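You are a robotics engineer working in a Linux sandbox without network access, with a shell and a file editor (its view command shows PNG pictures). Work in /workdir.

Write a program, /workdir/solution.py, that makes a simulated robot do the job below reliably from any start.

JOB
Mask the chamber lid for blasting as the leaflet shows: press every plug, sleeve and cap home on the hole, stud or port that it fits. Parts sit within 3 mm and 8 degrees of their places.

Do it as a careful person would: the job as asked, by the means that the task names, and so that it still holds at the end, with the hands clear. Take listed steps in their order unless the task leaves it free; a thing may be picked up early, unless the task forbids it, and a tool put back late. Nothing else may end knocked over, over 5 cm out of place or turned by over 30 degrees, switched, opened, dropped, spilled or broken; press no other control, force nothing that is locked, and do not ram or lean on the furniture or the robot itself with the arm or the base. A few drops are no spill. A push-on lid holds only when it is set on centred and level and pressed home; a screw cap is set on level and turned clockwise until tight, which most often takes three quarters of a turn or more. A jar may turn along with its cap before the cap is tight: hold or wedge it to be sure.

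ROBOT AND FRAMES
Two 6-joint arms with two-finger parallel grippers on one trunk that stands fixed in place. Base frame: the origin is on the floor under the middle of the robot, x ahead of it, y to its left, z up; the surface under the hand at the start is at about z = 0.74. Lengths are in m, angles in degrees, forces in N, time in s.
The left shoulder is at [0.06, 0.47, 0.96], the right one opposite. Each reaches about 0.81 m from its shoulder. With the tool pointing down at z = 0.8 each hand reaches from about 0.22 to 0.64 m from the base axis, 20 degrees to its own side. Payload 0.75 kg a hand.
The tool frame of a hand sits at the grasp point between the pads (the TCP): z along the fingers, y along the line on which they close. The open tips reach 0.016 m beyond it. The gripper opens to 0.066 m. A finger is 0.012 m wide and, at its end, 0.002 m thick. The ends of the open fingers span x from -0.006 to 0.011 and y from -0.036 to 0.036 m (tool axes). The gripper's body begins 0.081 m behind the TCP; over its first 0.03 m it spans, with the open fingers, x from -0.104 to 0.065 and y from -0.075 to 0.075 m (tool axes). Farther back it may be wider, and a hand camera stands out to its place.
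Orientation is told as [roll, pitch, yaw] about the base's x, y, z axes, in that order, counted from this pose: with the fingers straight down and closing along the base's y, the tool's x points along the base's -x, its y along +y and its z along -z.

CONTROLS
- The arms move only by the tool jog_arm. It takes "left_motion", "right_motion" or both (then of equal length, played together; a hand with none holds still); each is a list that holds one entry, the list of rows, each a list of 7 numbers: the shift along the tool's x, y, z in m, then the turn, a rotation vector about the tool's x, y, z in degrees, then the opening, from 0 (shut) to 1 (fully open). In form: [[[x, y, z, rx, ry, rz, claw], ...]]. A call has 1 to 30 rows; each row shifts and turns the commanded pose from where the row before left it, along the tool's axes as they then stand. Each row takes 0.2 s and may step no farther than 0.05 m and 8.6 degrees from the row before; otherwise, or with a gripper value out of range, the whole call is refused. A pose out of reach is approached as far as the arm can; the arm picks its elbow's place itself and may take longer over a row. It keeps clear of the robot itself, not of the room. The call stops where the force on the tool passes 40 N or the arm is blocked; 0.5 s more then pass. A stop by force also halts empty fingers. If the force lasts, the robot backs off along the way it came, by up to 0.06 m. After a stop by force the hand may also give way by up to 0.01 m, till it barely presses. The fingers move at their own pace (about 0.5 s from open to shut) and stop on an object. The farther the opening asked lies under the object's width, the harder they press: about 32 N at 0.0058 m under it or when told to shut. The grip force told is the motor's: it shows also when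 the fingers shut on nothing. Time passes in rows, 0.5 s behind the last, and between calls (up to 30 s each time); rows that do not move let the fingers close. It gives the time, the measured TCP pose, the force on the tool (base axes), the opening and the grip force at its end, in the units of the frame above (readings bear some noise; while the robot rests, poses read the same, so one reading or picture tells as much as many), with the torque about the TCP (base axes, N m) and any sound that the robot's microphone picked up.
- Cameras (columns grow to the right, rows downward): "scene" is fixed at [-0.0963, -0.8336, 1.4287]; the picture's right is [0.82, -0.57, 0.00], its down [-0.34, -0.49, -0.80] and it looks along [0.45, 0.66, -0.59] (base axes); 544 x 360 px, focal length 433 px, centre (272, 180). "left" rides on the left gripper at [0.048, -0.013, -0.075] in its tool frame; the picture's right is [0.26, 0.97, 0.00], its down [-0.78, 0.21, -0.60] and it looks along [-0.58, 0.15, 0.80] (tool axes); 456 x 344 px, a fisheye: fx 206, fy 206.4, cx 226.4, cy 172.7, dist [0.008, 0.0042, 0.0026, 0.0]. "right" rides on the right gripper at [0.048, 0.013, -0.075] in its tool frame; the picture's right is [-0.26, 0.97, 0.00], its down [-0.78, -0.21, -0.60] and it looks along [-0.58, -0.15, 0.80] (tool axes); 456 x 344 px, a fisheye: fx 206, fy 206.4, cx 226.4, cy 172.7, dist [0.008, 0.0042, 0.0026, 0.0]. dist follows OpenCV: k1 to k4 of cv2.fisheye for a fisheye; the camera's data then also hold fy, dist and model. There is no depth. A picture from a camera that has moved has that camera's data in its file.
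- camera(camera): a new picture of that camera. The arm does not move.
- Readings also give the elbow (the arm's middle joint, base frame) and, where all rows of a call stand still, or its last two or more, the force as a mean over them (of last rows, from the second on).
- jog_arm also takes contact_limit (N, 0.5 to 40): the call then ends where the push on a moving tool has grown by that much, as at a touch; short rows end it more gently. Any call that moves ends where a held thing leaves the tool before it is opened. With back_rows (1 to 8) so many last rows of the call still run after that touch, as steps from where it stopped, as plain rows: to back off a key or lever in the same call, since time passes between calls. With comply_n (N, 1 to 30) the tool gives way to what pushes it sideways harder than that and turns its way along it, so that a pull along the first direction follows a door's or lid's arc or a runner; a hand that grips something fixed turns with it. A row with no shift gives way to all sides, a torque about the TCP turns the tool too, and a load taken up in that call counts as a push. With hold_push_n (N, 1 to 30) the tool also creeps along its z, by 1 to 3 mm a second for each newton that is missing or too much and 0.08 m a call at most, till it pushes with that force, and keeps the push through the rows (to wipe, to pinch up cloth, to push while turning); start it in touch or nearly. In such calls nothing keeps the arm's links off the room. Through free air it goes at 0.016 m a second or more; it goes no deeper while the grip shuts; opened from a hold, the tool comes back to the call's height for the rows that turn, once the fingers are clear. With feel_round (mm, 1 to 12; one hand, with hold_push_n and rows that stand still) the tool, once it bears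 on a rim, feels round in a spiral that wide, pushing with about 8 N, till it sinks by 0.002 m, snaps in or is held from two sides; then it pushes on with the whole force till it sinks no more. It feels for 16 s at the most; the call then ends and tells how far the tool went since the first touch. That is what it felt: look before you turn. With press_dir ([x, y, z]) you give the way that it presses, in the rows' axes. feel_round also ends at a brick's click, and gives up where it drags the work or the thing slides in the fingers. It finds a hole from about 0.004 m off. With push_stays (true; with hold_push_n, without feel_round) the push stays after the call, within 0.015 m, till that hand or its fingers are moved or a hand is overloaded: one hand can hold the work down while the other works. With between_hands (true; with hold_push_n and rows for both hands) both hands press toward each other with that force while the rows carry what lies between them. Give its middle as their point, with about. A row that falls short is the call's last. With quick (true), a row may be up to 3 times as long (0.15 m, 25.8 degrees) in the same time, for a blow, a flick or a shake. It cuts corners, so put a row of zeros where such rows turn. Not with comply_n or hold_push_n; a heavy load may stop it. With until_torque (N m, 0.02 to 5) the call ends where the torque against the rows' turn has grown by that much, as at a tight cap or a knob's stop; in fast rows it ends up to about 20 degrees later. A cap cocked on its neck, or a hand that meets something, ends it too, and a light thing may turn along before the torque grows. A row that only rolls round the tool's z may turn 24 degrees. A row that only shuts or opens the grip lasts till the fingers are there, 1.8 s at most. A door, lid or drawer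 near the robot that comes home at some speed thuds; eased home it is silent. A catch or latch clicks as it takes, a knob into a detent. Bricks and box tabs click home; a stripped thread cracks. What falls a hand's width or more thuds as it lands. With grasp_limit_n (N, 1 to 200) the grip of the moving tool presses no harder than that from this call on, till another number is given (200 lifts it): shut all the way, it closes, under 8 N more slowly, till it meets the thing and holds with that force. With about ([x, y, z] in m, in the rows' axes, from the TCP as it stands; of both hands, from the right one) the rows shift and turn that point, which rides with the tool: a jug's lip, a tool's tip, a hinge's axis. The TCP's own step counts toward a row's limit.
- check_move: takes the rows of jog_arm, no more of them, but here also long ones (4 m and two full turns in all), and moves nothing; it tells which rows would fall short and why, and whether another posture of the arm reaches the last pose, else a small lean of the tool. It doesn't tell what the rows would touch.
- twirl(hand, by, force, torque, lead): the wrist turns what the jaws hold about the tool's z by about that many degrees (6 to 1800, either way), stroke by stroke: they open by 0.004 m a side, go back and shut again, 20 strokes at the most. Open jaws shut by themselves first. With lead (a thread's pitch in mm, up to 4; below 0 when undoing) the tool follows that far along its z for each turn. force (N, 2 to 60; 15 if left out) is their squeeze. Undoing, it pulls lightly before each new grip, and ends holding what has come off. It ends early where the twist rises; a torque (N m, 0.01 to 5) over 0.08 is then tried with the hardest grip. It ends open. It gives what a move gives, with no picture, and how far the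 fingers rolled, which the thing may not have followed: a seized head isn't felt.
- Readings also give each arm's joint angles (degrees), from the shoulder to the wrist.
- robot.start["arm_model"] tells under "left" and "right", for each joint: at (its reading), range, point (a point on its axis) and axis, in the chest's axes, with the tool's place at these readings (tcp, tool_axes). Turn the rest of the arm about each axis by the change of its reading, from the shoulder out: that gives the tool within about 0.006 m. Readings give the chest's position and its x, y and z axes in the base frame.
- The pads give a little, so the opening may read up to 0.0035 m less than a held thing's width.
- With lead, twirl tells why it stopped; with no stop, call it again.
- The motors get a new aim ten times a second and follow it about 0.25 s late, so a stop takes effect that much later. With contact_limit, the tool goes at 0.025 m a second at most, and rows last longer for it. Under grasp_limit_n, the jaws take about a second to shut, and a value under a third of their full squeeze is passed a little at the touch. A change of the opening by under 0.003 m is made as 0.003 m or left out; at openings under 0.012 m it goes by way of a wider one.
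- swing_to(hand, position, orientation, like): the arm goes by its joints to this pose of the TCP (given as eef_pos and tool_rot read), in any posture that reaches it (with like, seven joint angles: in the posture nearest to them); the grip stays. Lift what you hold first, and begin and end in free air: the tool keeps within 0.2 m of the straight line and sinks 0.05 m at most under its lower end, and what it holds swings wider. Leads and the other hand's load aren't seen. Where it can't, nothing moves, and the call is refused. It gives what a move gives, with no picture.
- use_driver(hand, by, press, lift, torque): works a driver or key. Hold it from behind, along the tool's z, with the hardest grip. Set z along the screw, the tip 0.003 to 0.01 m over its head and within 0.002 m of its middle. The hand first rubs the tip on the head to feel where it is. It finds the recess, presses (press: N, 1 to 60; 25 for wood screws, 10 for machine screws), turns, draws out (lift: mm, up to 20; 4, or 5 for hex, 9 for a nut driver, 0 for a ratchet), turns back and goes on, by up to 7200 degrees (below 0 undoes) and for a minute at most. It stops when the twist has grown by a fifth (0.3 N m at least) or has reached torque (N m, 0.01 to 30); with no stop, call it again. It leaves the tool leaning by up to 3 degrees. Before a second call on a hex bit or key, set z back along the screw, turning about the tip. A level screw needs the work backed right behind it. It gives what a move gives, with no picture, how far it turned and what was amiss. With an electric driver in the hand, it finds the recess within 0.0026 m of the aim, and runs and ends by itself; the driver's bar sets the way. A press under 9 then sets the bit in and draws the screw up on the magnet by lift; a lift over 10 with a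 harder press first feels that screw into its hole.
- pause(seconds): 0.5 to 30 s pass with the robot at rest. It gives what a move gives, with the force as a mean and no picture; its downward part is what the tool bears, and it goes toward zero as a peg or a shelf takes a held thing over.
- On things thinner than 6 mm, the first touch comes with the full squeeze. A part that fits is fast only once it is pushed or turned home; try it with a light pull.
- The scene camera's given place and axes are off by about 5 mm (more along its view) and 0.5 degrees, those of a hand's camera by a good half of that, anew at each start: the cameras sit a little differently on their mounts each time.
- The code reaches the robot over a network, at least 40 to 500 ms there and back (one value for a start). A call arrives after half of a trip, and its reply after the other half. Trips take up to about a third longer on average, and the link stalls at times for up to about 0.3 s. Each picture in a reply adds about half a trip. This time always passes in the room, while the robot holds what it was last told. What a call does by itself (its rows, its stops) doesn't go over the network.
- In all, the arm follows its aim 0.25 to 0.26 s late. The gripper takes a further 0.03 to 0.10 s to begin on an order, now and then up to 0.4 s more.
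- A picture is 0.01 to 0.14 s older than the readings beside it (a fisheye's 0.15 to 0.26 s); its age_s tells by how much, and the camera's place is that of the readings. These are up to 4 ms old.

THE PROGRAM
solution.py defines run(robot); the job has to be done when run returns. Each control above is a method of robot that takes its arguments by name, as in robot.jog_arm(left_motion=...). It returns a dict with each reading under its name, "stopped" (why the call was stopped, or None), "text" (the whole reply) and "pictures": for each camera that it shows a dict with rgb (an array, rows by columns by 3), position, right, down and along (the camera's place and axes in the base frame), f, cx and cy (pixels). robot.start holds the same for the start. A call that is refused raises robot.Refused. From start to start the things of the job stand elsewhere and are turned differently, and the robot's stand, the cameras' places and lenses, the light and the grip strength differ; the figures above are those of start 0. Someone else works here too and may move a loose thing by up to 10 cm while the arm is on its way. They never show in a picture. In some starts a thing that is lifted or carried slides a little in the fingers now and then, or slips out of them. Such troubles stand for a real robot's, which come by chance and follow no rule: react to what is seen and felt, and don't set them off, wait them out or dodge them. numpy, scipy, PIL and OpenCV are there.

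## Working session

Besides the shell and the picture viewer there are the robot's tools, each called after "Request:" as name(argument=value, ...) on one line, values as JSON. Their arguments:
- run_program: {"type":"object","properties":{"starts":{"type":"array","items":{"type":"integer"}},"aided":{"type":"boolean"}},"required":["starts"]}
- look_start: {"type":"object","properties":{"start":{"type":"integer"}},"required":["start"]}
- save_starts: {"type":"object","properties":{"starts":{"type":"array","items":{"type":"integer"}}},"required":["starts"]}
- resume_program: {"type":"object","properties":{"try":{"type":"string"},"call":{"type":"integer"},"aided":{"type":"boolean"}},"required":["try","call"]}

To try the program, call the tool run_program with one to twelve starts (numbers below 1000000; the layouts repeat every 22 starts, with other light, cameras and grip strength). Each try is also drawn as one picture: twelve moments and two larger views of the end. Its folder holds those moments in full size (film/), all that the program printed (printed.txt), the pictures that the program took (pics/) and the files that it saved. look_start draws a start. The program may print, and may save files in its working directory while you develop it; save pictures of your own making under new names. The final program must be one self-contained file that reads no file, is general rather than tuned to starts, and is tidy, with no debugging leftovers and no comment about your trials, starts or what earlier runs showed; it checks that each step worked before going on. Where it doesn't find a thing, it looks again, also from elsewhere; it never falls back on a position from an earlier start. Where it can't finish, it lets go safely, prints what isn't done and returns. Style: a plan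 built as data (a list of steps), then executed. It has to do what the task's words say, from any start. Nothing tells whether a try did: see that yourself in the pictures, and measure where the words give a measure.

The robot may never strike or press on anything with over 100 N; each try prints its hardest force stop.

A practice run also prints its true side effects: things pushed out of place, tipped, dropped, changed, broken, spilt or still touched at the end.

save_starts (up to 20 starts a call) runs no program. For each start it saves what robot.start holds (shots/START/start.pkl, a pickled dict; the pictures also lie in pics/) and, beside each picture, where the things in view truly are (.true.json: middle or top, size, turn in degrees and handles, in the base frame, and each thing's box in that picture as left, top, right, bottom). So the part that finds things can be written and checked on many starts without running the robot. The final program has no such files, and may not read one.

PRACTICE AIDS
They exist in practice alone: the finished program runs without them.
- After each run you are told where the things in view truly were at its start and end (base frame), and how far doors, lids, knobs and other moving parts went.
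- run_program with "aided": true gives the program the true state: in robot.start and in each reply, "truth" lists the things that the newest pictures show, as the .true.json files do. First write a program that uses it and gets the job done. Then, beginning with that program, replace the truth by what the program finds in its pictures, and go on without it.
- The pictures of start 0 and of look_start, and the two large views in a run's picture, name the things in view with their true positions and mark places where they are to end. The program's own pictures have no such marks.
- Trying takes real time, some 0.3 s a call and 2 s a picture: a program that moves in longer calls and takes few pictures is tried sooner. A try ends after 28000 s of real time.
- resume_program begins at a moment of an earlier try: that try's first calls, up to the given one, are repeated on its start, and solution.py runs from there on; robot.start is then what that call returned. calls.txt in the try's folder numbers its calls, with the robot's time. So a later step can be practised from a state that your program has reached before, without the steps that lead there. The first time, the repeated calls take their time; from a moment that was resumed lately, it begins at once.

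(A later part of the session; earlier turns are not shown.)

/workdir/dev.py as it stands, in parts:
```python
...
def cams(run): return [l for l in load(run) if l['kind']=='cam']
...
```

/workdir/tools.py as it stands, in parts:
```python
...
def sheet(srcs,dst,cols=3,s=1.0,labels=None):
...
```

```bash
cd /workdir && cat src/40_arm.py src/50_planner.py
```

```text
# ---------------------------------------------------------------- moving an arm

FULL_OPENING = 0.066
JOINT_STIFFNESS = np.array([43.0, 365.0, 345.0, 60.0, 170.0, 20.0])
JOINT_FRICTION = np.array([0.29, 0.14, 0.2, 0.1, 0.1, 0.3]) * DEG
LOAD_FRICTION = np.array([0.0, 0.51, 0.42, 0.2, 0.5, 0.0])
JOINT_LOW = np.array([-170, -98, 26, -165, 14, -168]) * DEG
JOINT_HIGH = np.array([170, 67, 165, 165, 121, 168]) * DEG
PARKED = np.array([0, -20, 110, 0, 90, 0]) * DEG
ROLL = np.eye(6)[5]
ROOMY = 16 * MM


class Arm:
    """One arm. Its joints lag behind their aims by sag and friction, which every move allows for."""

    def __init__(self, robot, side, calibration):
        self.robot, self.side, self.calibration = robot, side, calibration
        self.claw = 1.0
        self.load = None
        self.learned = np.zeros((2, 6))
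        self.note(robot.start)
        self.reset_aim()

    def note(self, reply):
        """Takes the joint angles from a reply, refined by its finer reading of the tool's pose."""
        side = self.side
        turn = Rotation.from_euler("xyz", reply[f"{side}_tool_rot"], degrees=True).as_matrix()
        read = frame(turn, reply[f"{side}_eef_pos"]) @ TOOL_DOWN
        q = np.array(reply[f"{side}_joint angles"])[[0, 1, 3, 4, 5, 6]] * DEG * JOINT_SENSE[side]
        T = forward(side, q)
        miss = np.r_[read[:3, 3] - T[:3, 3], rotvec(read[:3, :3] @ T[:3, :3].T)]
        spread = np.r_[[0.12 * MM] * 3, [0.05 * DEG] * 3]
        J = jacobian(side, q) / spread[:, None]
        self.q = q + np.linalg.solve(J.T @ J + np.eye(6) / (0.04 * DEG) ** 2, J.T @ (miss / spread))
        self.opening = reply[f"{side}_opening"]
        self.reply = reply

    @property
    def offsets(self):
        return self.calibration.offsets(self.side)

    @property
    def pose(self):
        return self.calibration.tool(self.side, self.q)

    def joints(self, T):
        """The joint readings at which the tool truly has these frames; NaN where it can't."""
        q = joints_for(self.side, T) - self.offsets
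        return np.where(((q > JOINT_LOW) & (q < JOINT_HIGH)).all(-1, keepdims=True), q, np.nan)

    def lag(self, q, ways):
        """Readings minus aims for joints that slide these ways (from -1 to 1)."""
        sag = gravity_torque(self.side, q) / JOINT_STIFFNESS
        learned = (self.learned[0] * (1 - ways) + self.learned[1] * (1 + ways)) / 2
        return sag - ways * (JOINT_FRICTION + LOAD_FRICTION * abs(sag)) + learned

    def reset_aim(self):
        """Gives the robot an absolute aim at the present place, so that the aim is known exactly."""
        self.aim = self.q - self.lag(self.q, np.zeros(6))
        T = forward(self.side, self.aim)
        like = np.insert(self.aim * JOINT_SENSE[self.side] / DEG, 2, 0.0)
        angles = Rotation.from_matrix((T @ TOOL_DOWN)[:3, :3]).as_euler("xyz", degrees=True)
        self.note(self.robot.swing_to(hand=self.side, position=T[:3, 3].tolist(), orientation=angles.tolist(),
                                      like=like.tolist()))

    def play(self, aims, still=0, **options):
        """Leads the aim through these joint angles in rows that the robot accepts; tells whether it got through."""
        rows = []
        for aim in aims:
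            count = 1
            while True:
                frames = forward(self.side, np.linspace(self.aim, aim, count + 1))
                steps = np.array([untwist(step) for step in inverse(frames[:-1]) @ frames[1:]])
                size = max(np.linalg.norm(steps[:, 3:], axis=1).max() / 0.045,
                           np.linalg.norm(steps[:, :3], axis=1).max() / (8.2 * DEG),
                           abs(aim - self.aim).max() / count / (12 * DEG))
                if size <= 1:
                    break
                count = int(count * size) + 1
            rows += [[*step[3:], *(step[:3] / DEG), self.claw] for step in steps]
            self.aim = aim
        rows += [[0] * 6 + [self.claw]] * still
        for first in range(0, len(rows), 30):
            part = [[float(value) for value in row] for row in rows[first:first + 30]]
            self.note(self.robot.jog_arm(**{f"{self.side}_motion": [part]}, **options))
            if self.reply["stopped"]:
                self.aim = self.q
                return False
        return True

    def follow(self, path, still=0, free=True):
        """Moves through these joint readings, first taking up the joints' slack; in free air it learns the lag."""
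        ways = [np.zeros(6)]
        for step in np.diff(np.vstack([self.q, path]), axis=0):
            ways.append(np.clip(ways[-1] + step / (0.15 * DEG), -1, 1))
        aims = [q - self.lag(q, way) for q, way in zip(path, ways[1:])]
        # The controller ignores tiny changes of its aim; a slight roll of the wrist makes it take them up.
        aims[-1:] = [aims[-1] + 1.2 * DEG * ROLL, aims[-1]]
        through = self.play([self.q - self.lag(self.q, 0.8 * ways[1]), *aims], still)
        if through and free:
            miss = np.clip(self.q - path[-1], -0.5 * DEG, 0.5 * DEG)
            self.learned += 0.45 * miss * [ways[-1] < -0.9, ways[-1] > 0.9]
            self.learned = np.clip(self.learned, -0.7 * DEG, 0.7 * DEG)
        return through

    def paths_to(self, goal):
        """Paths to these joint readings: straight or arched, then by the joints alone, then drawn in."""
        start, end = (self.calibration.tool(self.side, q)[:3, 3] for q in (self.q, goal))
        for style, heights in (("line", (0, 0.02, 0.04, 0.07, 0.1, 0.14)), ("joints", (0, 0.04, 0.08, 0.15)),
                               ("drawn in", (0.1, 0.2, 0.3))):
            for height in heights:
                count = int(max(abs(goal - self.q).max() / (8 * DEG), (np.linalg.norm(end - start) + 2 * height) / 0.03))
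                share = (1 - np.cos(np.linspace(0, np.pi, 2 * count + 5)))[1:, None] / 2
                arch = height * (4 * share * (1 - share)) ** 0.6
                path = self.q + share * (goal - self.q)
                if style == "line":
                    tools = self.calibration.tool(self.side, path)
                    tools[:, :3, 3] = start + share * (end - start) + arch * EZ
                    path = self.joints(tools)
                elif style == "joints":
                    path[:, 1:2] -= arch / 0.5
                else:
                    path[:, 1:3] += arch / 0.3 * (PARKED - path)[:, 1:3]
                if abs(np.diff(np.vstack([self.q, path]), axis=0)).max() < 20 * DEG:
                    yield path

    def room(self, space, q):
        return space.arm_gap(self.side, q + self.offsets, self.claw * FULL_OPENING, ROOMY, self.load)

    def go(self, goal, space, still=0):
        """Travels to these joint readings by the first path that leaves room enough."""
        ends = self.room(space, np.array([self.q, goal]))
        best = (-np.inf, None)
        for path in self.paths_to(goal):
            spare = self.room(space, path).min() - ends.min()
            best = max(best, (spare, path), key=lambda item: item[0])
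            if spare > -2 * MM:
                break
        if best[0] + ends.min() < min(ends.min() - 2 * MM, 3 * MM):
            return False
        return self.follow(best[1][1::2], still)

    def slide(self, T, free=True, still=0):
        """Moves the tool straight to a frame close by."""
        start = self.pose
        turn, shift = rotvec(start[:3, :3].T @ T[:3, :3]), T[:3, 3] - start[:3, 3]
        count = int(min(np.linalg.norm(shift) / (3 * MM), 5)) + 1
        shares = np.sin(np.linspace(0, np.pi / 2, count + 1))[1:]
        frames = np.array([shifted(start @ frame(rot(share * turn)), share * shift) for share in shares])
        path = joints_for(self.side, frames) - self.offsets
        return bool(abs(path - self.q).max() < 50 * DEG) and self.follow(path, still, free)

    def settle(self, T, point, tolerance, tries=6):
        """Nudges the tool, mostly by the wrist, till a point on it lies as it would at T, within `tolerance`.

        `tolerance` is a matrix that takes a miss to a length of 1 at the limit.
        """
        ease = np.array([0.3, 0.2, 0.3, 0.7, 0.7, 0.0]) ** 2
        for attempt in range(tries):
            miss = apply(T, point) - apply(self.pose, point)
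            if np.linalg.norm(tolerance @ miss) < 1 + 0.15 * attempt:
                return True
            if np.linalg.norm(miss) > 4 * MM:
                self.slide(T)
            else:
                J = tolerance @ jacobian(self.side, self.q + self.offsets, point)[:3] * DEG
                step = ease * (J.T @ np.linalg.solve((J * ease) @ J.T + 0.1 * np.eye(3), tolerance @ miss))
                self.follow([self.q + step * DEG])
        return np.linalg.norm(tolerance @ (apply(T, point) - apply(self.pose, point))) < 2.5

    def set_jaws(self, opening):
        self.claw = float(np.clip(opening / FULL_OPENING, 0, 1))
        self.play([], 3)

    def look(self):
        picture = Picture(self.robot.camera(camera=self.side)["pictures"][self.side])
        picture.pose = self.pose @ self.calibration.mount(self.side)
        picture.hide_dark()
        return picture


# ---------------------------------------------------------------- choosing grips and regrasps

JAW_SLACK = 10 * MM
HOVER = 35 * MM
SNUG = 3 * MM
HOP_COST = 2.0


@dataclass(eq=False)
class Grips:
    """Ways to hold a part: the tool's frames in the part's, the widths between the pads, and the drawbacks."""
    frames: np.ndarray
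    widths: np.ndarray
    costs: np.ndarray


@functools.cache
def grips_for(kind):
    """Grips across the part's last piece that keep the pads off its flange, and end to end on long round parts."""
    found, half = [], kind.pieces[-1].max(0)
    flange = Space(piece_solids(kind, np.eye(4))[1:2]) if len(kind.pieces) > 1 else None

    def pads(depth):
        return TOOL_DOWN @ frame(None, [-PAD_MIDDLE, 0, depth - FINGER_TIP])

    for spin, width in ((0, 2 * half[1]), (90 * DEG, 2 * half[0]))[:1 if kind.round else 2]:
        for pitch, (depth, cost) in itertools.product(np.arange(-150, 151, 5) * DEG, ((5 * MM, 0), (2.5 * MM, 0.25))):
            G = shifted(spun(EZ, spin) @ spun(EY, pitch) @ pads(depth), kind.hold * EZ)
            if flange is None or flange.distance(apply(G, finger_skins(width)[:4])).min() > 0.4 * MM:
                found.append((G, width, cost + 0.25 * (pitch > 0) + 0.6 * (abs(pitch) > 60 * DEG and depth < 4 * MM)))
    if kind.round and kind.half[2] > kind.half[0]:
        for sense, (depth, cost) in itertools.product((1, -1), ((4 * MM, 2.5), (2 * MM, 3.5))):
            found.append((shifted(spun(EX, sense * 90 * DEG) @ pads(depth), kind.middle), 2 * kind.half[2], cost))
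    return Grips(*(np.array(column) for column in zip(*found)))


def strain(q):
    """How awkward these joint angles are: near the end of the reach, near a straight wrist or near a limit."""
    return ((np.maximum(80 * DEG - q[..., 2], 0) / (50 * DEG)) ** 2
            + (np.maximum(32 * DEG - q[..., 4], 0) / (16 * DEG)) ** 2
            + (np.maximum(abs(q[..., 3::2]) - 135 * DEG, 0) ** 2).sum(-1) / (25 * DEG) ** 2)


class Station:
    """A place where a part rests or is to rest, with all the frames of the part that will do as well."""

    def __init__(self, kind, pose, seat=None, cost=0.0, skews=(0,)):
        self.kind, self.pose, self.seat, self.cost = kind, pose, seat, cost
        self.up = pose[:3, 2] if seat else EZ
        turns = spun(EZ, np.arange(0, 360, 10 if kind.round else 180) * DEG)
        pivot = frame(None, apply(pose, kind.hold * EZ))
        self.frames = np.vstack([pivot @ spun(EZ, skew * DEG) @ inverse(pivot) @ pose @ turns for skew in skews])
        self.drawbacks = np.repeat([(skew / 16) ** 2 for skew in skews], len(turns))

    def holds(self, arm, space, grips, wanted=True):
        """For each wanted grip, the cost of the best way to have it here (or inf), and the part's frame then."""
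        tools = self.frames @ grips.frames[:, None]
        lean = np.arccos(np.clip(-tools[..., 2, 2], -1, 1))
        slope = np.arcsin(np.minimum(abs(tools[..., :3, 1] @ self.up), 1))
        g, f = np.nonzero((lean < 66 * DEG) & (slope < 23 * DEG) & np.reshape(wanted, (-1, 1)))
        q = arm.joints(tools[g, f])
        above = arm.joints(hover_over(tools[g, f], self.up))
        reached = abs(above - q).max(1) < 45 * DEG
        g, f, q = g[reached], f[reached], q[reached]
        gap = np.zeros(len(g))
        for width in np.unique(grips.widths):
            same = grips.widths[g] == width
            gap[same] = space.arm_gap(arm.side, q[same] + arm.offsets, width + JAW_SLACK, SNUG)
        costs = np.full(lean.shape, np.inf)
        costs[g, f] = np.where(gap > 0, (lean[g, f] / (55 * DEG)) ** 2 + (slope[g, f] / (14 * DEG)) ** 2 + strain(q)
                               + (1 - gap / SNUG) ** 2 + self.drawbacks[f], np.inf)
        return costs.min(1), self.frames[costs.argmin(1)]


def hover_over(tools, up):
    """Tool frames above these, and drawn back a little along the fingers."""
    return shifted(tools, HOVER * up - 0.01 * (tools[..., :3, 2] - (tools[..., :3, 2] @ up)[..., None] * up))


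@dataclass
class Hop:
    """One arm takes the part, in one grip, from `pose` to a station."""
    side: str
    grip: np.ndarray
    width: float
    pose: np.ndarray
    target: Station


def find_route(arms, space, start, goal, stops):
    """The cheapest chain of hops from one station to another by way of any of the stops, and its cost."""
    grips, stations = grips_for(start.kind), [start, goal, *stops]
    tables = [[station.holds(arms[side], space, grips) for side in SIDES] for station in stations]
    costs = np.array([[cost for cost, _ in table] for table in tables])
    both = (costs[:, None] + costs[None] + grips.costs).reshape(len(stations), len(stations), -1)
    hop_costs = both.min(2) + HOP_COST + [station.cost for station in stations]
    totals, before = dijkstra(hop_costs, indices=0, return_predecessors=True)
    route, at = [], 1
    while before[at] >= 0:
        side, g = np.unravel_index(both[before[at], at].argmin(), costs.shape[1:])
        route.insert(0, Hop(SIDES[side], grips.frames[g], grips.widths[g], tables[before[at]][side][1][g], stations[at]))
        at = before[at]
    return route, totals[1]
```

```bash
cd /workdir && cat exbase.py dev.py tools.py t2.py t7.py
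```

```text
import pickle, time, traceback
class Rec:
    def __init__(s,robot):
        s.robot=robot; s.start=robot.start; s.Refused=robot.Refused; s.log=[]; s.last=robot.start; s.arms={}; s.tag=''; s.truth=robot.start.get('truth')
    def __getattr__(s,name):
        def call(**k):
            r=getattr(s.robot,name)(**k)
            if name=='camera':
                c=k['camera']; s.truth=r.get('truth')
                s.log.append(dict(kind='cam',h=c,tag=s.tag,pic=r['pictures'][c],truth=r.get('truth'),r={a:b for a,b in s.last.items() if a not in('pictures','truth','text','arm_model')},q={h:a.q.copy() for h,a in s.arms.items()},x=next(iter(s.arms.values())).calibration.x.copy() if s.arms else None))
            else:
                s.last=r; h=k.get('hand') or ('left' if 'left_motion' in k else 'right')
                s.log.append(dict(kind=name,h=h,tag=s.tag,k=k,aim=s.arms[h].aim.copy() if s.arms else None,r={a:b for a,b in r.items() if a not in('pictures','truth')}))
                if r['stopped']: print('STOPPED',s.tag,r['stopped'])
            return r
        return call
    def save(s): pickle.dump(s.log,open('log.pkl','wb'))
def tool(z,xhint,p):
    z=unit(z); x=unit(xhint-z*(xhint@z)); return frame(np.array([x,np.cross(z,x),z]).T,p)
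def leaned(p,lean,az,roll):
    """tool z leans toward azimuth az; roll 0: camera on the low side"""
    return frame(rot(az*EZ)@rot(-lean*EY)@TOOL_DOWN@rot(roll*EZ),p)
def lid_look(arm,cal,seats):
    p=arm.look(); T,S=cal.expect(arm.side,arm.q); sd=np.sqrt(np.trace(S[3:,3:])+.01*np.trace(S[:3,:3])); T0=T
    if sd>.012:
        W,sc=spot_lid([p],cal.lid()[:3,3],np.array([.06,.06]),cal.x[0],10*DEG,.003); T=inverse(p.pose)@W; re=[14,10,7,5,3,2]
    else: re=[10,7,5,3,2] if sd>.002 else [5,3,2]
    T,I,sh=fit_lid(p,seats,T,S*4,re)
    if sh>.45: cal.add(arm.side,arm.q,T,I)
    e=untwist(inverse(T0)@T)
    if sh<.5: print("poor lid view",arm.side,sh)
def setup(rb,n=7,sides=('left','right')):
    pics=[Picture(d) for d in rb.start['pictures'].values()]
    W,sc=spot_lid(pics,np.array([.5,0,0]),np.array([.25,.5])); cal=Calibration(W); seats=lid_seats()
    A={h:Arm(rb,h,cal) for h in ('left','right')}; rb.arms=A
    park={h:np.array([0,-20,110,0,90,0])*DEG for h in A}
    for h in A: A[h].reset_aim(); A[h].travel([park[h]])
    for h in sides:
        a=A[h]; cnt=0
        for dx,dy,dz,lean,daz,roll in [(-.05,0,.17,10,0,0),(-.04,0,.13,25,20,-40),(-.03,.03,.11,20,-35,60),(-.06,0,.10,35,0,0),(-.03,-.03,.11,0,0,-70),(-.03,0,.10,25,45,30),(-.03,0,.11,25,-50,-20),(-.04,0,.11,-5,0,80)][:n]:
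            p=cal.lid()[:3,3]+[dx,dy,dz]; d=p-SHOULDER[h]; az=np.arctan2(d[1],d[0])
            for back in np.arange(0,.3,.01):
                q=a.joints(leaned(p-back*heading(az),lean*DEG+back*2,az+daz*DEG,roll*DEG))
                if q is not None and q[2]>35*DEG: break
            else: continue
            a.travel([q],2); lid_look(a,cal,seats)
        a.travel([park[h]])
        print(h,(cal.offsets(h)/DEG).round(2),(cal.x[cal.SLOT[h]+6:][:6]*[57,57,57,1e3,1e3,1e3]).round(2))
    print('lid',cal.x[:4].round(4))
    return A,cal,seats,park
def run(robot):
    rb=Rec(robot); np.set_printoptions(linewidth=200,suppress=True)
    try: main(rb)
    finally: rb.save()
def line(a,q1,still=2):
    q0=a.q; p0,p1=a.pose[:3,3],a.calibration.tool(a.side,q1)[:3,3]; n=int(max(abs(q1-q0).max()/(8*DEG),np.linalg.norm(p1-p0)/.04))+1; path=[]
    for k in range(1,n):
        q=q0+(q1-q0)*k/n; T=a.calibration.tool(a.side,q); T[:3,3]=p0+(p1-p0)*k/n; q2=a.joints(T); path.append(q2 if q2 is not None and abs(q2-q).max()<.7 else q)
    ok=a.travel(path+[q1],still)
    if not ok: a.aim=a.q.copy()
    return ok
import glob,pickle,sys,json,time
for _f in sorted(glob.glob('/workdir/src/*.py')): exec(compile(open(_f).read(),_f,'exec'))
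from tools import *
np.set_printoptions(linewidth=200,suppress=True)
def load(run): return pickle.load(open(run+'/log.pkl','rb'))
def cams(run): return [l for l in load(run) if l['kind']=='cam']
def tread(h,r): return frame(Rotation.from_euler('xyz',r[h+'_tool_rot'],degrees=True).as_matrix()@TOOL_DOWN,r[h+'_eef_pos'])
def dots(p,uv,s=2,im=None,col=(0,0,255),r=1):
    if im is None: im=cv2.resize(p.rgb[...,::-1],None,fx=s,fy=s,interpolation=cv2.INTER_CUBIC)
    for u in uv:
        if abs(u).max()<2000: cv2.circle(im,(int((u[0]*s+(s-1)/2)*16),int((u[1]*s+(s-1)/2)*16)),int(16*r),col,-1,cv2.LINE_AA,4)
    return im
def pic_of(l,x=None):
    p=Picture(l['pic']); cal=Calibration(np.eye(4)); cal.x=l['x'] if x is None else x
    if l['h']!='scene': p.tool=cal.tool(l['h'],l['q'][l['h']]); p.pose=p.tool@cal.mount(l['h'])
    return p
def crop(p,P,half=45,s=4,uv=None):
    u=p.project(np.array(P)[None])[0]; M=np.array([[s,0,s*(half-u[0])],[0,s,s*(half-u[1])]],float)
    im=cv2.warpAffine(p.rgb[...,::-1],M,(2*half*s,2*half*s),flags=cv2.INTER_CUBIC)
    for k,W in enumerate(uv or []):
        for w in W: cv2.circle(im,tuple(int(v*16) for v in M@[w[0],w[1],1]),16,[(0,0,255),(0,255,255),(255,0,255)][k],-1,cv2.LINE_AA,4)
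    return im
def rect(p,T,xs,ys,s=10,grid=5):
    """picture resampled on plane z=0 of T; xs, ys ranges in mm; columns=x, rows=y"""
    X,Y=np.meshgrid(np.arange(xs[0],xs[1],1/s),np.arange(ys[0],ys[1],1/s)); P=apply(T,np.stack([X,Y,0*X],-1)*MM)
    uv=p.project(P).astype(np.float32); im=cv2.remap(p.rgb[...,::-1],uv[...,0],uv[...,1],cv2.INTER_CUBIC); return im
def ruled(im,xs,ys,s=10,grid=5):
    im=im.copy(); o=im.copy()
    for v in range(-300,300,grid):
        if xs[0]<=v<xs[1]: u=int((v-xs[0])*s); cv2.line(o,(u,0),(u,9999),(0,200,0) if v else (0,0,255)); cv2.putText(im,str(v),(u+1,10),0,.35,(0,0,255));cv2.putText(o,str(v),(u+1,10),0,.35,(0,0,255))
        if ys[0]<=v<ys[1]: u=int((v-ys[0])*s); cv2.line(o,(0,u),(9999,u),(0,200,0) if v else (0,0,255)); cv2.putText(im,str(v),(0,u-1),0,.35,(0,0,255));cv2.putText(o,str(v),(0,u-1),0,.35,(0,0,255))
    return cv2.addWeighted(im,.55,o,.45,0)
import cv2, numpy as np, sys
def up(src, dst, box=None, s=3):
    im=cv2.imread(src)
    if box: im=im[box[1]:box[3], box[0]:box[2]]
    cv2.imwrite(dst, cv2.resize(im,None,fx=s,fy=s,interpolation=cv2.INTER_CUBIC))
def sheet(srcs,dst,cols=3,s=1.0,labels=None):
    ims=[cv2.imread(x) if isinstance(x,str) else x for x in srcs]
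    ims=[cv2.resize(i,None,fx=s,fy=s,interpolation=cv2.INTER_CUBIC if s>1 else cv2.INTER_AREA) if s!=1 else i.copy() for i in ims]
    h=max(i.shape[0] for i in ims); w=max(i.shape[1] for i in ims)
    rows=(len(ims)+cols-1)//cols
    out=np.zeros((rows*h,cols*w,3),np.uint8)
    for k,i in enumerate(ims):
        if labels: cv2.putText(i,str(labels[k]),(3,14),0,0.5,(0,255,255),1)
        r,c=divmod(k,cols); out[r*h:r*h+i.shape[0],c*w:c*w+i.shape[1]]=i
    cv2.imwrite(dst,out)
COL=[(0,0,255),(0,160,0),(255,0,0),(0,160,200),(200,0,200),(160,160,0),(0,0,0)]
def plot(Y,w=600,h=300,title='',grid=None,X=None):
    Y=np.array(Y,float); Y=Y.reshape(len(Y),-1); im=np.full((h,w,3),255,np.uint8); lo,hi=np.nanmin(Y),np.nanmax(Y); pad=(hi-lo)*.05+1e-9; lo-=pad; hi+=pad
    grid=grid or 10**np.floor(np.log10((hi-lo)/1.5)); y=lambda v:int((hi-v)/(hi-lo)*h)
    for g in np.arange(np.ceil(lo/grid)*grid,hi,grid): cv2.line(im,(0,y(g)),(w,y(g)),(220,220,220)); cv2.putText(im,'%g'%round(g,4),(0,y(g)),0,.35,(0,0,0))
    X=np.arange(len(Y)) if X is None else np.array(X,float); x=(30+(X-X.min())/(np.ptp(X)+1e-9)*(w-40)).astype(int)
    for k in range(Y.shape[1]):
        P=np.array([[a,y(v)] for a,v in zip(x,Y[:,k])],np.int32); cv2.polylines(im,[P],False,COL[k%7],1,cv2.LINE_AA)
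        for p in P: cv2.circle(im,tuple(map(int,p)),2,COL[k%7],-1)
    cv2.putText(im,title,(40,14),0,.5,(0,0,0)); return im
import dev
from dev import *
from scipy.spatial import cKDTree
L=cams('runs/009_start14')
def plug(m): return [turned((-m[0],m[1]),(-m[2],m[3]),(0,m[3])),turned((0,m[4]),(m[5],m[4])),turned((m[5],m[6]),(m[7]-.7,m[6]),(m[7],m[6]-.7))]
S=dict(green=('green',(.272,.107,.747),plug,[11,2,6,3,7.5,2.8,6,19],95.5),blue=('blue',(.345,-.132,.749),plug,[11,3.7,6,5,9.5,2.8,8,19],95.5),
 sleeve=('white',(.274,.296,.747),lambda m:[turned((0,m[0]),(m[1]-.7,m[0]),(m[1],m[0]-.7))],[7,26],90),
 slot=('orange',(.27,-.325,.749),lambda m:[boxed((-m[0],m[1],m[2]),(-m[3],m[4],m[5]),(0,m[4],m[5])),boxed((0,m[6],m[7]),(m[8],m[6],m[7])),boxed((m[8],m[9],m[10]),(m[11],m[9],m[10]))],[9.2,4.5,16.5,6,5.5,18,10,22,2.5,5,13,16.7],106),
 )
def meas(p,pieces,W,col,reach):
    T=inverse(p.pose)@W; P,N=outline(pieces,T); uv=p.pixel(apply(T,P)); n=unit(p.pixel(apply(T,P+1e-4*N))-uv)
    o,ok=part_edges(p,col,uv,n,reach); return P,uv,n,o,ok
def overlap(p,pieces,W,col):
    m=np.zeros(p.hidden.shape,np.uint8)
    for pc in pieces: cv2.fillConvexPoly(m,cv2.convexHull((p.project(apply(W,pc))*16).astype(np.int32)),1,shift=4)
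    return cv2.matchTemplate(np.pad(p.score(col)-.5,8),m.astype(np.float32),cv2.TM_CCORR).max()
ims=[]
for name,(col,c,mk,m,tilt) in S.items():
    V=[pic_of(l,L[-1]['x']) for l in L if l['tag']==name]; m=np.array(m,float); best=None
    for p in V:
        if name=='sleeve': p.hide_dark()
    allp=np.vstack(mk(m)); mid=(allp.max(0)+allp.min(0))/2
    for yaw in range(0,360,10):
        R=rot(yaw*DEG*EZ)@rot(tilt*DEG*EY); W=frame(R,c-R@mid); sc=sum(overlap(p,mk(m),W,col) for p in V[:4])
        if best is None or sc>best[0]: best=(sc,W)
    W=best[1]; D=np.zeros((len(V),3))
    for reach in (8,6,4,3,2,2,2,2,2,2):
        H=np.zeros((6+len(m)+3*len(V),)*2); g=np.zeros(len(H)); R=[]
        for i,p in enumerate(V):
            Wi=shifted(W,D[i]); P,uv,n,o,ok=meas(p,mk(m),Wi,col,reach); T=inverse(p.pose)@Wi
            J=np.zeros((ok.sum(),len(H))); J[:,:6]=edge_slopes(p,T,P[ok],n[ok]); J[:,6+len(m)+3*i:][:,:3]=J[:,3:6]@W[:3,:3].T
            for k in range(len(m)):
                m2=m.copy(); m2[k]+=.2; P2,N2=outline(mk(m2),T,.0002); u2=p.pixel(apply(T,P2)); j=cKDTree(u2).query(uv[ok])[1]; J[:,6+k]=((u2[j]-uv[ok])*n[ok]).sum(1)/.2
            w=1/(1+(o[ok]/(reach/4))**2)/.3**2; H+=J.T@(J*w[:,None]); g+=J.T@(w*o[ok]); R.append(o[ok])
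        pr=np.r_[[1/.3**2]*3,[1/.005**2]*3,[1/.3**2 if reach<5 else 1e4]*len(m),[1/.0003**2]*(3*len(V))]; g[6+len(m):]-=D.ravel()/.0003**2
        x=np.linalg.solve(H+np.diag(pr),g); W=W@twist(x[:6]); m+=x[6:6+len(m)]; D+=x[6+len(m):].reshape(-1,3)
    low=apply(W,np.vstack(mk(m)))[:,2].min(); allp=np.vstack(mk(m)); mid=(allp.max(0)+allp.min(0))/2
    print(name,m.round(2),"zyaw",round(np.arctan2(W[1,2],W[0,2])/DEG),"tilt",round(angle_between(W[:3,2],EZ)/DEG,1),'low',round(low,4),'mid',apply(W,mid).round(4),'res',np.median(abs(np.concatenate(R))).round(2),'D',(D.std(0)/MM).round(2))
    for i in (1,3,len(V)-3,len(V)-2,len(V)-1):
        P,uv,n,o,ok=meas(V[i],mk(m),shifted(W,D[i]),col,2); ims.append(crop(V[i],c,42,3,[uv[::2]]))
sheet(ims,'tmp/a.png',5)
from dev import *
lay=pickle.load(open('tmp/layouts.pkl','rb'))
NAME={'small masking plug':SMALL_PLUG,'large masking plug':LARGE_PLUG,'stud sleeve':SLEEVE,'slot plug':SLOT_PLUG,'wide port cap':WIDE_CAP,'narrow port cap':NARROW_CAP}
class FA(Arm):
    def __init__(s,side,cal): s.side,s.calibration=side,cal
def spots(solids,lid,n):
    g=np.stack(np.meshgrid(np.arange(-.18,.2,.01),np.arange(-.45,.45,.01)),-1).reshape(-1,2); P=apply(lid,np.c_[g,np.full(len(g),-.03)])
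    room=np.minimum(Space(solids).distance(P),.08); r=np.array([np.linalg.norm((P-SHOULDER[h])[:,:2],axis=1) for h in SIDES]); out=[]
    for k in range(n):
        for pen in (abs(r[0]-.42)*.15,abs(r[1]-.42)*.15,np.maximum(r.max(0)-.52,0)*.6):
            sc=room-pen-.03*np.linalg.norm(g,axis=1)
            for o in out: sc[np.linalg.norm((P-o)[:,:2],axis=1)<.06]=-1
            out.append(np.r_[P[sc.argmax(),:2],BENCH_Z])
    return out
def desc(h,arms):
    T=h.pose@h.grip; a=T[:3,2]; ln=np.arccos(-a[2])/DEG; beta=np.arctan2(-h.grip[0,2],-h.grip[2,2])/DEG
    return '%s%s%d(l%d)>%s'%(h.side[0].upper(),'e' if h.width>.025 and h.target.kind in(SMALL_PLUG,LARGE_PLUG,SLEEVE) else 'b',round(beta),round(ln),'st' if not h.target.seat else 'S' if h.target.seat.kind is h.target.kind else 'hole')
for s in map(int,sys.argv[1:]):
    W,things=lay[s]; cal=Calibration(W); arms={h:FA(h,cal) for h in SIDES}; seats=lid_seats(); parts=[]; t0=time.time()
    for t in things:
        if t['name'] in NAME:
            k=NAME[t['name']]; parts.append((k,k.resting((0,t['tilt']),(t['yaw']-90*(k is SLOT_PLUG))*DEG,np.r_[t['centre'][:2],BENCH_Z])))
        if t['name']=='leaflet': leaf=frame(rot((t['yaw']+90)*DEG*EZ),np.r_[t['centre'][:2],BENCH_Z])
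    fixed=leaflet_solids(leaf)+[post(W@frame(None,[-.106,y,-.036]),*h,0,BAR_HEIGHT) for y,h in zip((.275,-.265),BARS_HALF)]
    line=[];H=[]
    for seat in seats:
        k=seat.kind; best=None
        c=[p for p in parts if p[0] is k]
        if not c: continue
        p=min(c,key=lambda p:np.linalg.norm(p[1][:3,3]-(W@seat.home)[:3,3])); parts=[o for o in parts if o is not p]
        solids=fixed+lid_solids(W,seats)+[x for o in parts for x in piece_solids(*o)]; sp=Space(solids+[BENCH])
        start=Station(k,p[1],skews=(0,) if k in(WIDE_CAP,NARROW_CAP) else (0,-12,12,-24,24)); goal=Station(k,W@seat.home,seat)
        stops=[Station(k,W@x.home,x) for x in seats if k is SMALL_PLUG and x.kind is LARGE_PLUG]
        r,c=find_route(arms,sp,start,goal,stops)
        if c>6:
            stops+=[Station(k,k.resting(rest,y*DEG,P)) for P in spots(solids,W,1) for rest in k.rests[:2 if k is SLOT_PLUG else 1] for y in range(0,360,30 if rest[1] else 360)]
            r,c=find_route(arms,sp,start,goal,stops)
        if c>11:
            m=apply(inverse(W)@p[1],k.middle); print('  HARD',s,k.name,seat.name,'%.1f'%c,'at',(m[:2]/MM).round(),'zyaw',round(np.arctan2(p[1][1,2],p[1][0,2])/DEG),'r',[round(float(np.linalg.norm((p[1][:3,3]-SHOULDER[h])[:2])),2) for h in SIDES],'start',[round(float(start.holds(arms[h],sp,grips_for(k))[0].min()),1) for h in SIDES],'goal',[round(float(goal.holds(arms[h],sp,grips_for(k))[0].min()),1) for h in SIDES],'near %.0f'%(Space(solids).distance(apply(p[1],k.points)).min()/MM),' '.join(desc(h,arms) for h in r))
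        H.append(len(r)); line.append('%s %.1f %s'%(k.colour[0],c,' '.join(desc(h,arms) for h in r))); seat.filled=True
    print(s,'%.0fs'%(time.time()-t0),sum(H),H,' | '.join(line) if len(sys.argv)<4 else '')
```

View /workdir/start0/pics/000_scene.png

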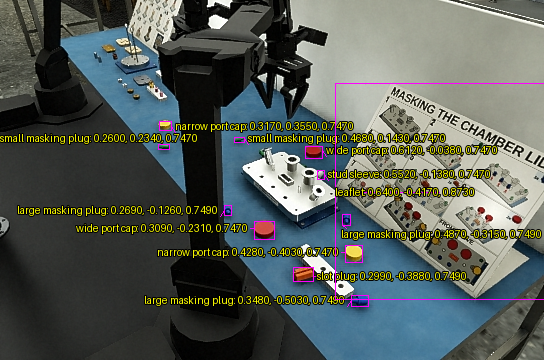

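```bash
cd /workdir && cat > t8.py <<'E'
from dev import *
L=cams('runs/010_start14')
print([(i,l['tag'],l['h']) for i,l in enumerate(L)])
sheet([L[i]['pic']['rgb'][...,::-1].copy() for i in (0,1,3,8,14,17,20,23,26) if i<len(L)],'tmp/a.png',3)
E
python t8.py; ls runs; cat shots/14/pics/000_left.true.json | head -60
```

```text
[(0, '', 'left'), (1, '', 'left'), (2, '', 'left'), (3, '', 'left'), (4, '', 'left'), (5, '', 'left'), (6, '', 'left'), (7, '', 'left'), (8, '', 'right'), (9, '', 'right'), (10, '', 'right'), (11, '', 'right'), (12, '', 'right'), (13, '', 'right'), (14, '', 'right'), (15, '', 'right'), (16, 'studL', 'left'), (17, 'studL', 'left'), (18, 'studL', 'left'), (19, 'studL', 'left'), (20, 'studL', 'left'), (21, 'studL', 'left'), (22, 'studL', 'left'), (23, 'studL', 'left'), (24, 'studL', 'left'), (25, 'studL', 'left'), (26, 'barL', 'left'), (27, 'barL', 'left'), (28, 'barL', 'left'), (29, 'barL', 'left'), (30, 'barL', 'left'), (31, 'barL', 'left'), (32, 'barL', 'left'), (33, 'barL', 'left'), (34, 'barL', 'left'), (35, 'studR', 'right'), (36, 'studR', 'right'), (37, 'studR', 'right'), (38, 'studR', 'right'), (39, 'studR', 'right'), (40, 'studR', 'right'), (41, 'studR', 'right'), (42, 'studR', 'right'), (43, 'studR', 'right'), (44, 'barR', 'right'), (45, 'barR', 'right'), (46, 'barR', 'right'), (47, 'barR', 'right'), (48, 'barR', 'right'), (49, 'barR', 'right'), (50, 'barR', 'right'), (51, 'barR', 'right'), (52, 'barR', 'right'), (53, 'hand', 'left'), (54, 'hand', 'left'), (55, 'hand', 'left'), (56, 'hand', 'left'), (57, 'hand', 'left'), (58, 'hand', 'left'), (59, 'hand', 'left'), (60, 'hand', 'left'), (61, 'hand', 'left'), (62, 'hand', 'left'), (63, 'hand', 'left'), (64, 'hand', 'left'), (65, 'hand', 'left'), (66, 'hand', 'left'), (67, 'hand', 'left'), (68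, 'hand', 'left'), (69, 'hand', 'left'), (70, 'hand', 'left'), (71, 'hand', 'left'), (72, 'hand', 'left'), (73, 'hand', 'left'), (74, 'hand', 'left'), (75, 'hand', 'left'), (76, 'hand', 'left'), (77, 'hand', 'left'), (78, 'hand', 'left'), (79, 'hand', 'left'), (80, 'hand', 'left'), (81, 'hand', 'left'), (82, 'hand', 'left'), (83, 'hand', 'left'), (84, 'hand', 'left'), (85, 'hand', 'left'), (86, 'hand', 'left'), (87, 'hand', 'left'), (88, 'fingers', 'left'), (89, 'fingers', 'left'), (90, 'fingers', 'left'), (91, 'fingers', 'left'), (92, 'fingers', 'left'), (93, 'fingers', 'left'), (94, 'fingers', 'right'), (95, 'fingers', 'right'), (96, 'fingers', 'right'), (97, 'fingers', 'right'), (98, 'fingers', 'right'), (99, 'fingers', 'right')]
002_start1
004_start0
005_start0
006_start0
006_start22
007_start14
007_start16
007_start7
008_start14
009_start14
010_start14
011_start14
012_start14
013_start14
014_start14
015_start14
016_start14
{"time_s": 0.0, "things": [{"name": "small masking plug", "centre": [0.535, 0.287, 0.747], "size": [0.015, 0.015, 0.03], "yaw": 132.0, "tilt": 95, "foot_top_z": [0.737, 0.757], "box": [239, 156, 252, 165]}, {"name": "small masking plug", "centre": [0.496, 0.356, 0.747], "size": [0.015, 0.015, 0.03], "yaw": 71.0, "tilt": 96, "foot_top_z": [0.738, 0.756], "box": [275, 149, 287, 158]}, {"name": "small masking plug", "centre": [0.272, 0.107, 0.747], "size": [0.015, 0.015, 0.03], "yaw": 155.0, "tilt": 96, "foot_top_z": [0.738, 0.756], "box": [180, 2, 194, 18]}, {"name": "small masking plug", "centre": [0.417, 0.427, 0.747], "size": [0.015, 0.015, 0.03], "yaw": 110.0, "tilt": 95, "foot_top_z": [0.737, 0.757], "box": [319, 123, 330, 137]}, {"name": "large masking plug", "centre": [0.423, -0.268, 0.749], "size": [0.019, 0.019, 0.03], "yaw": -120.0, "tilt":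 96, "foot_top_z": [0.738, 0.76], "box": [23, 66, 38, 83]}, {"name": "large masking plug", "centre": [0.506, -0.405, 0.749], "size": [0.019, 0.019, 0.03], "yaw": -110.0, "tilt": 96, "foot_top_z": [0.738, 0.76], "box": [1, 95, 11, 109]}, {"name": "large masking plug", "centre": [0.345, -0.132, 0.749], "size": [0.019, 0.019, 0.03], "yaw": -119.0, "tilt": 96, "foot_top_z": [0.738, 0.76], "box": [60, 30, 80, 51]}, {"name": "stud sleeve", "centre": [0.479, 0.206, 0.747], "size": [0.014, 0.014, 0.026], "yaw": 103.0, "tilt": 90, "foot_top_z": [0.74, 0.754], "box": [208, 124, 221, 131]}, {"name": "stud sleeve", "centre": [0.274, 0.296, 0.747], "size": [0.014, 0.014, 0.026], "yaw": -97.0, "tilt": 90, "foot_top_z": [0.74, 0.754], "box": [284, 34, 302, 48]}, {"name": "slot plug", "centre": [0.27, -0.325, 0.749], "size": [0.044, 0.02, 0.026], "yaw": 63.0, "tilt": 106, "foot_top_z": [0.736, 0.763], "box": [20, 12, 25, 20]}, {"name": "wide port cap", "centre": [0.319, 0.039, 0.747], "size": [0.047, 0.047, 0.014], "yaw": -40.0, "tilt": 0, "foot_top_z": [0.74, 0.754], "box": [128, 15, 162, 47]}, {"name": "wide port cap", "centre": [0.55, 0.025, 0.747], "size": [0.047, 0.047, 0.014], "yaw": -131.0, "tilt": 0, "foot_top_z": [0.74, 0.754]}, {"name": "narrow port cap", "centre": [0.609, 0.121, 0.747], "size": [0.037, 0.037, 0.014], "yaw": 65.0, "tilt": 0, "foot_top_z": [0.74, 0.754], "box": [158, 162, 174, 178]}, {"name": "narrow port cap", "centre": [0.286, -0.077, 0.747], "size": [0.037, 0.037, 0.014], "yaw": -52.0, "tilt": 0, "foot_top_z": [0.74, 0.754], "box": [79, -2, 109, 27]}, {"name": "leaflet", "centre": [0.664, -0.251, 0.873], "size": [0.42, 0.193, 0.265], "yaw": -88.0, "tilt": 0, "foot_top_z": [0.74, 1.005], "box": [-5, 100, 85, 244]}]}
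```

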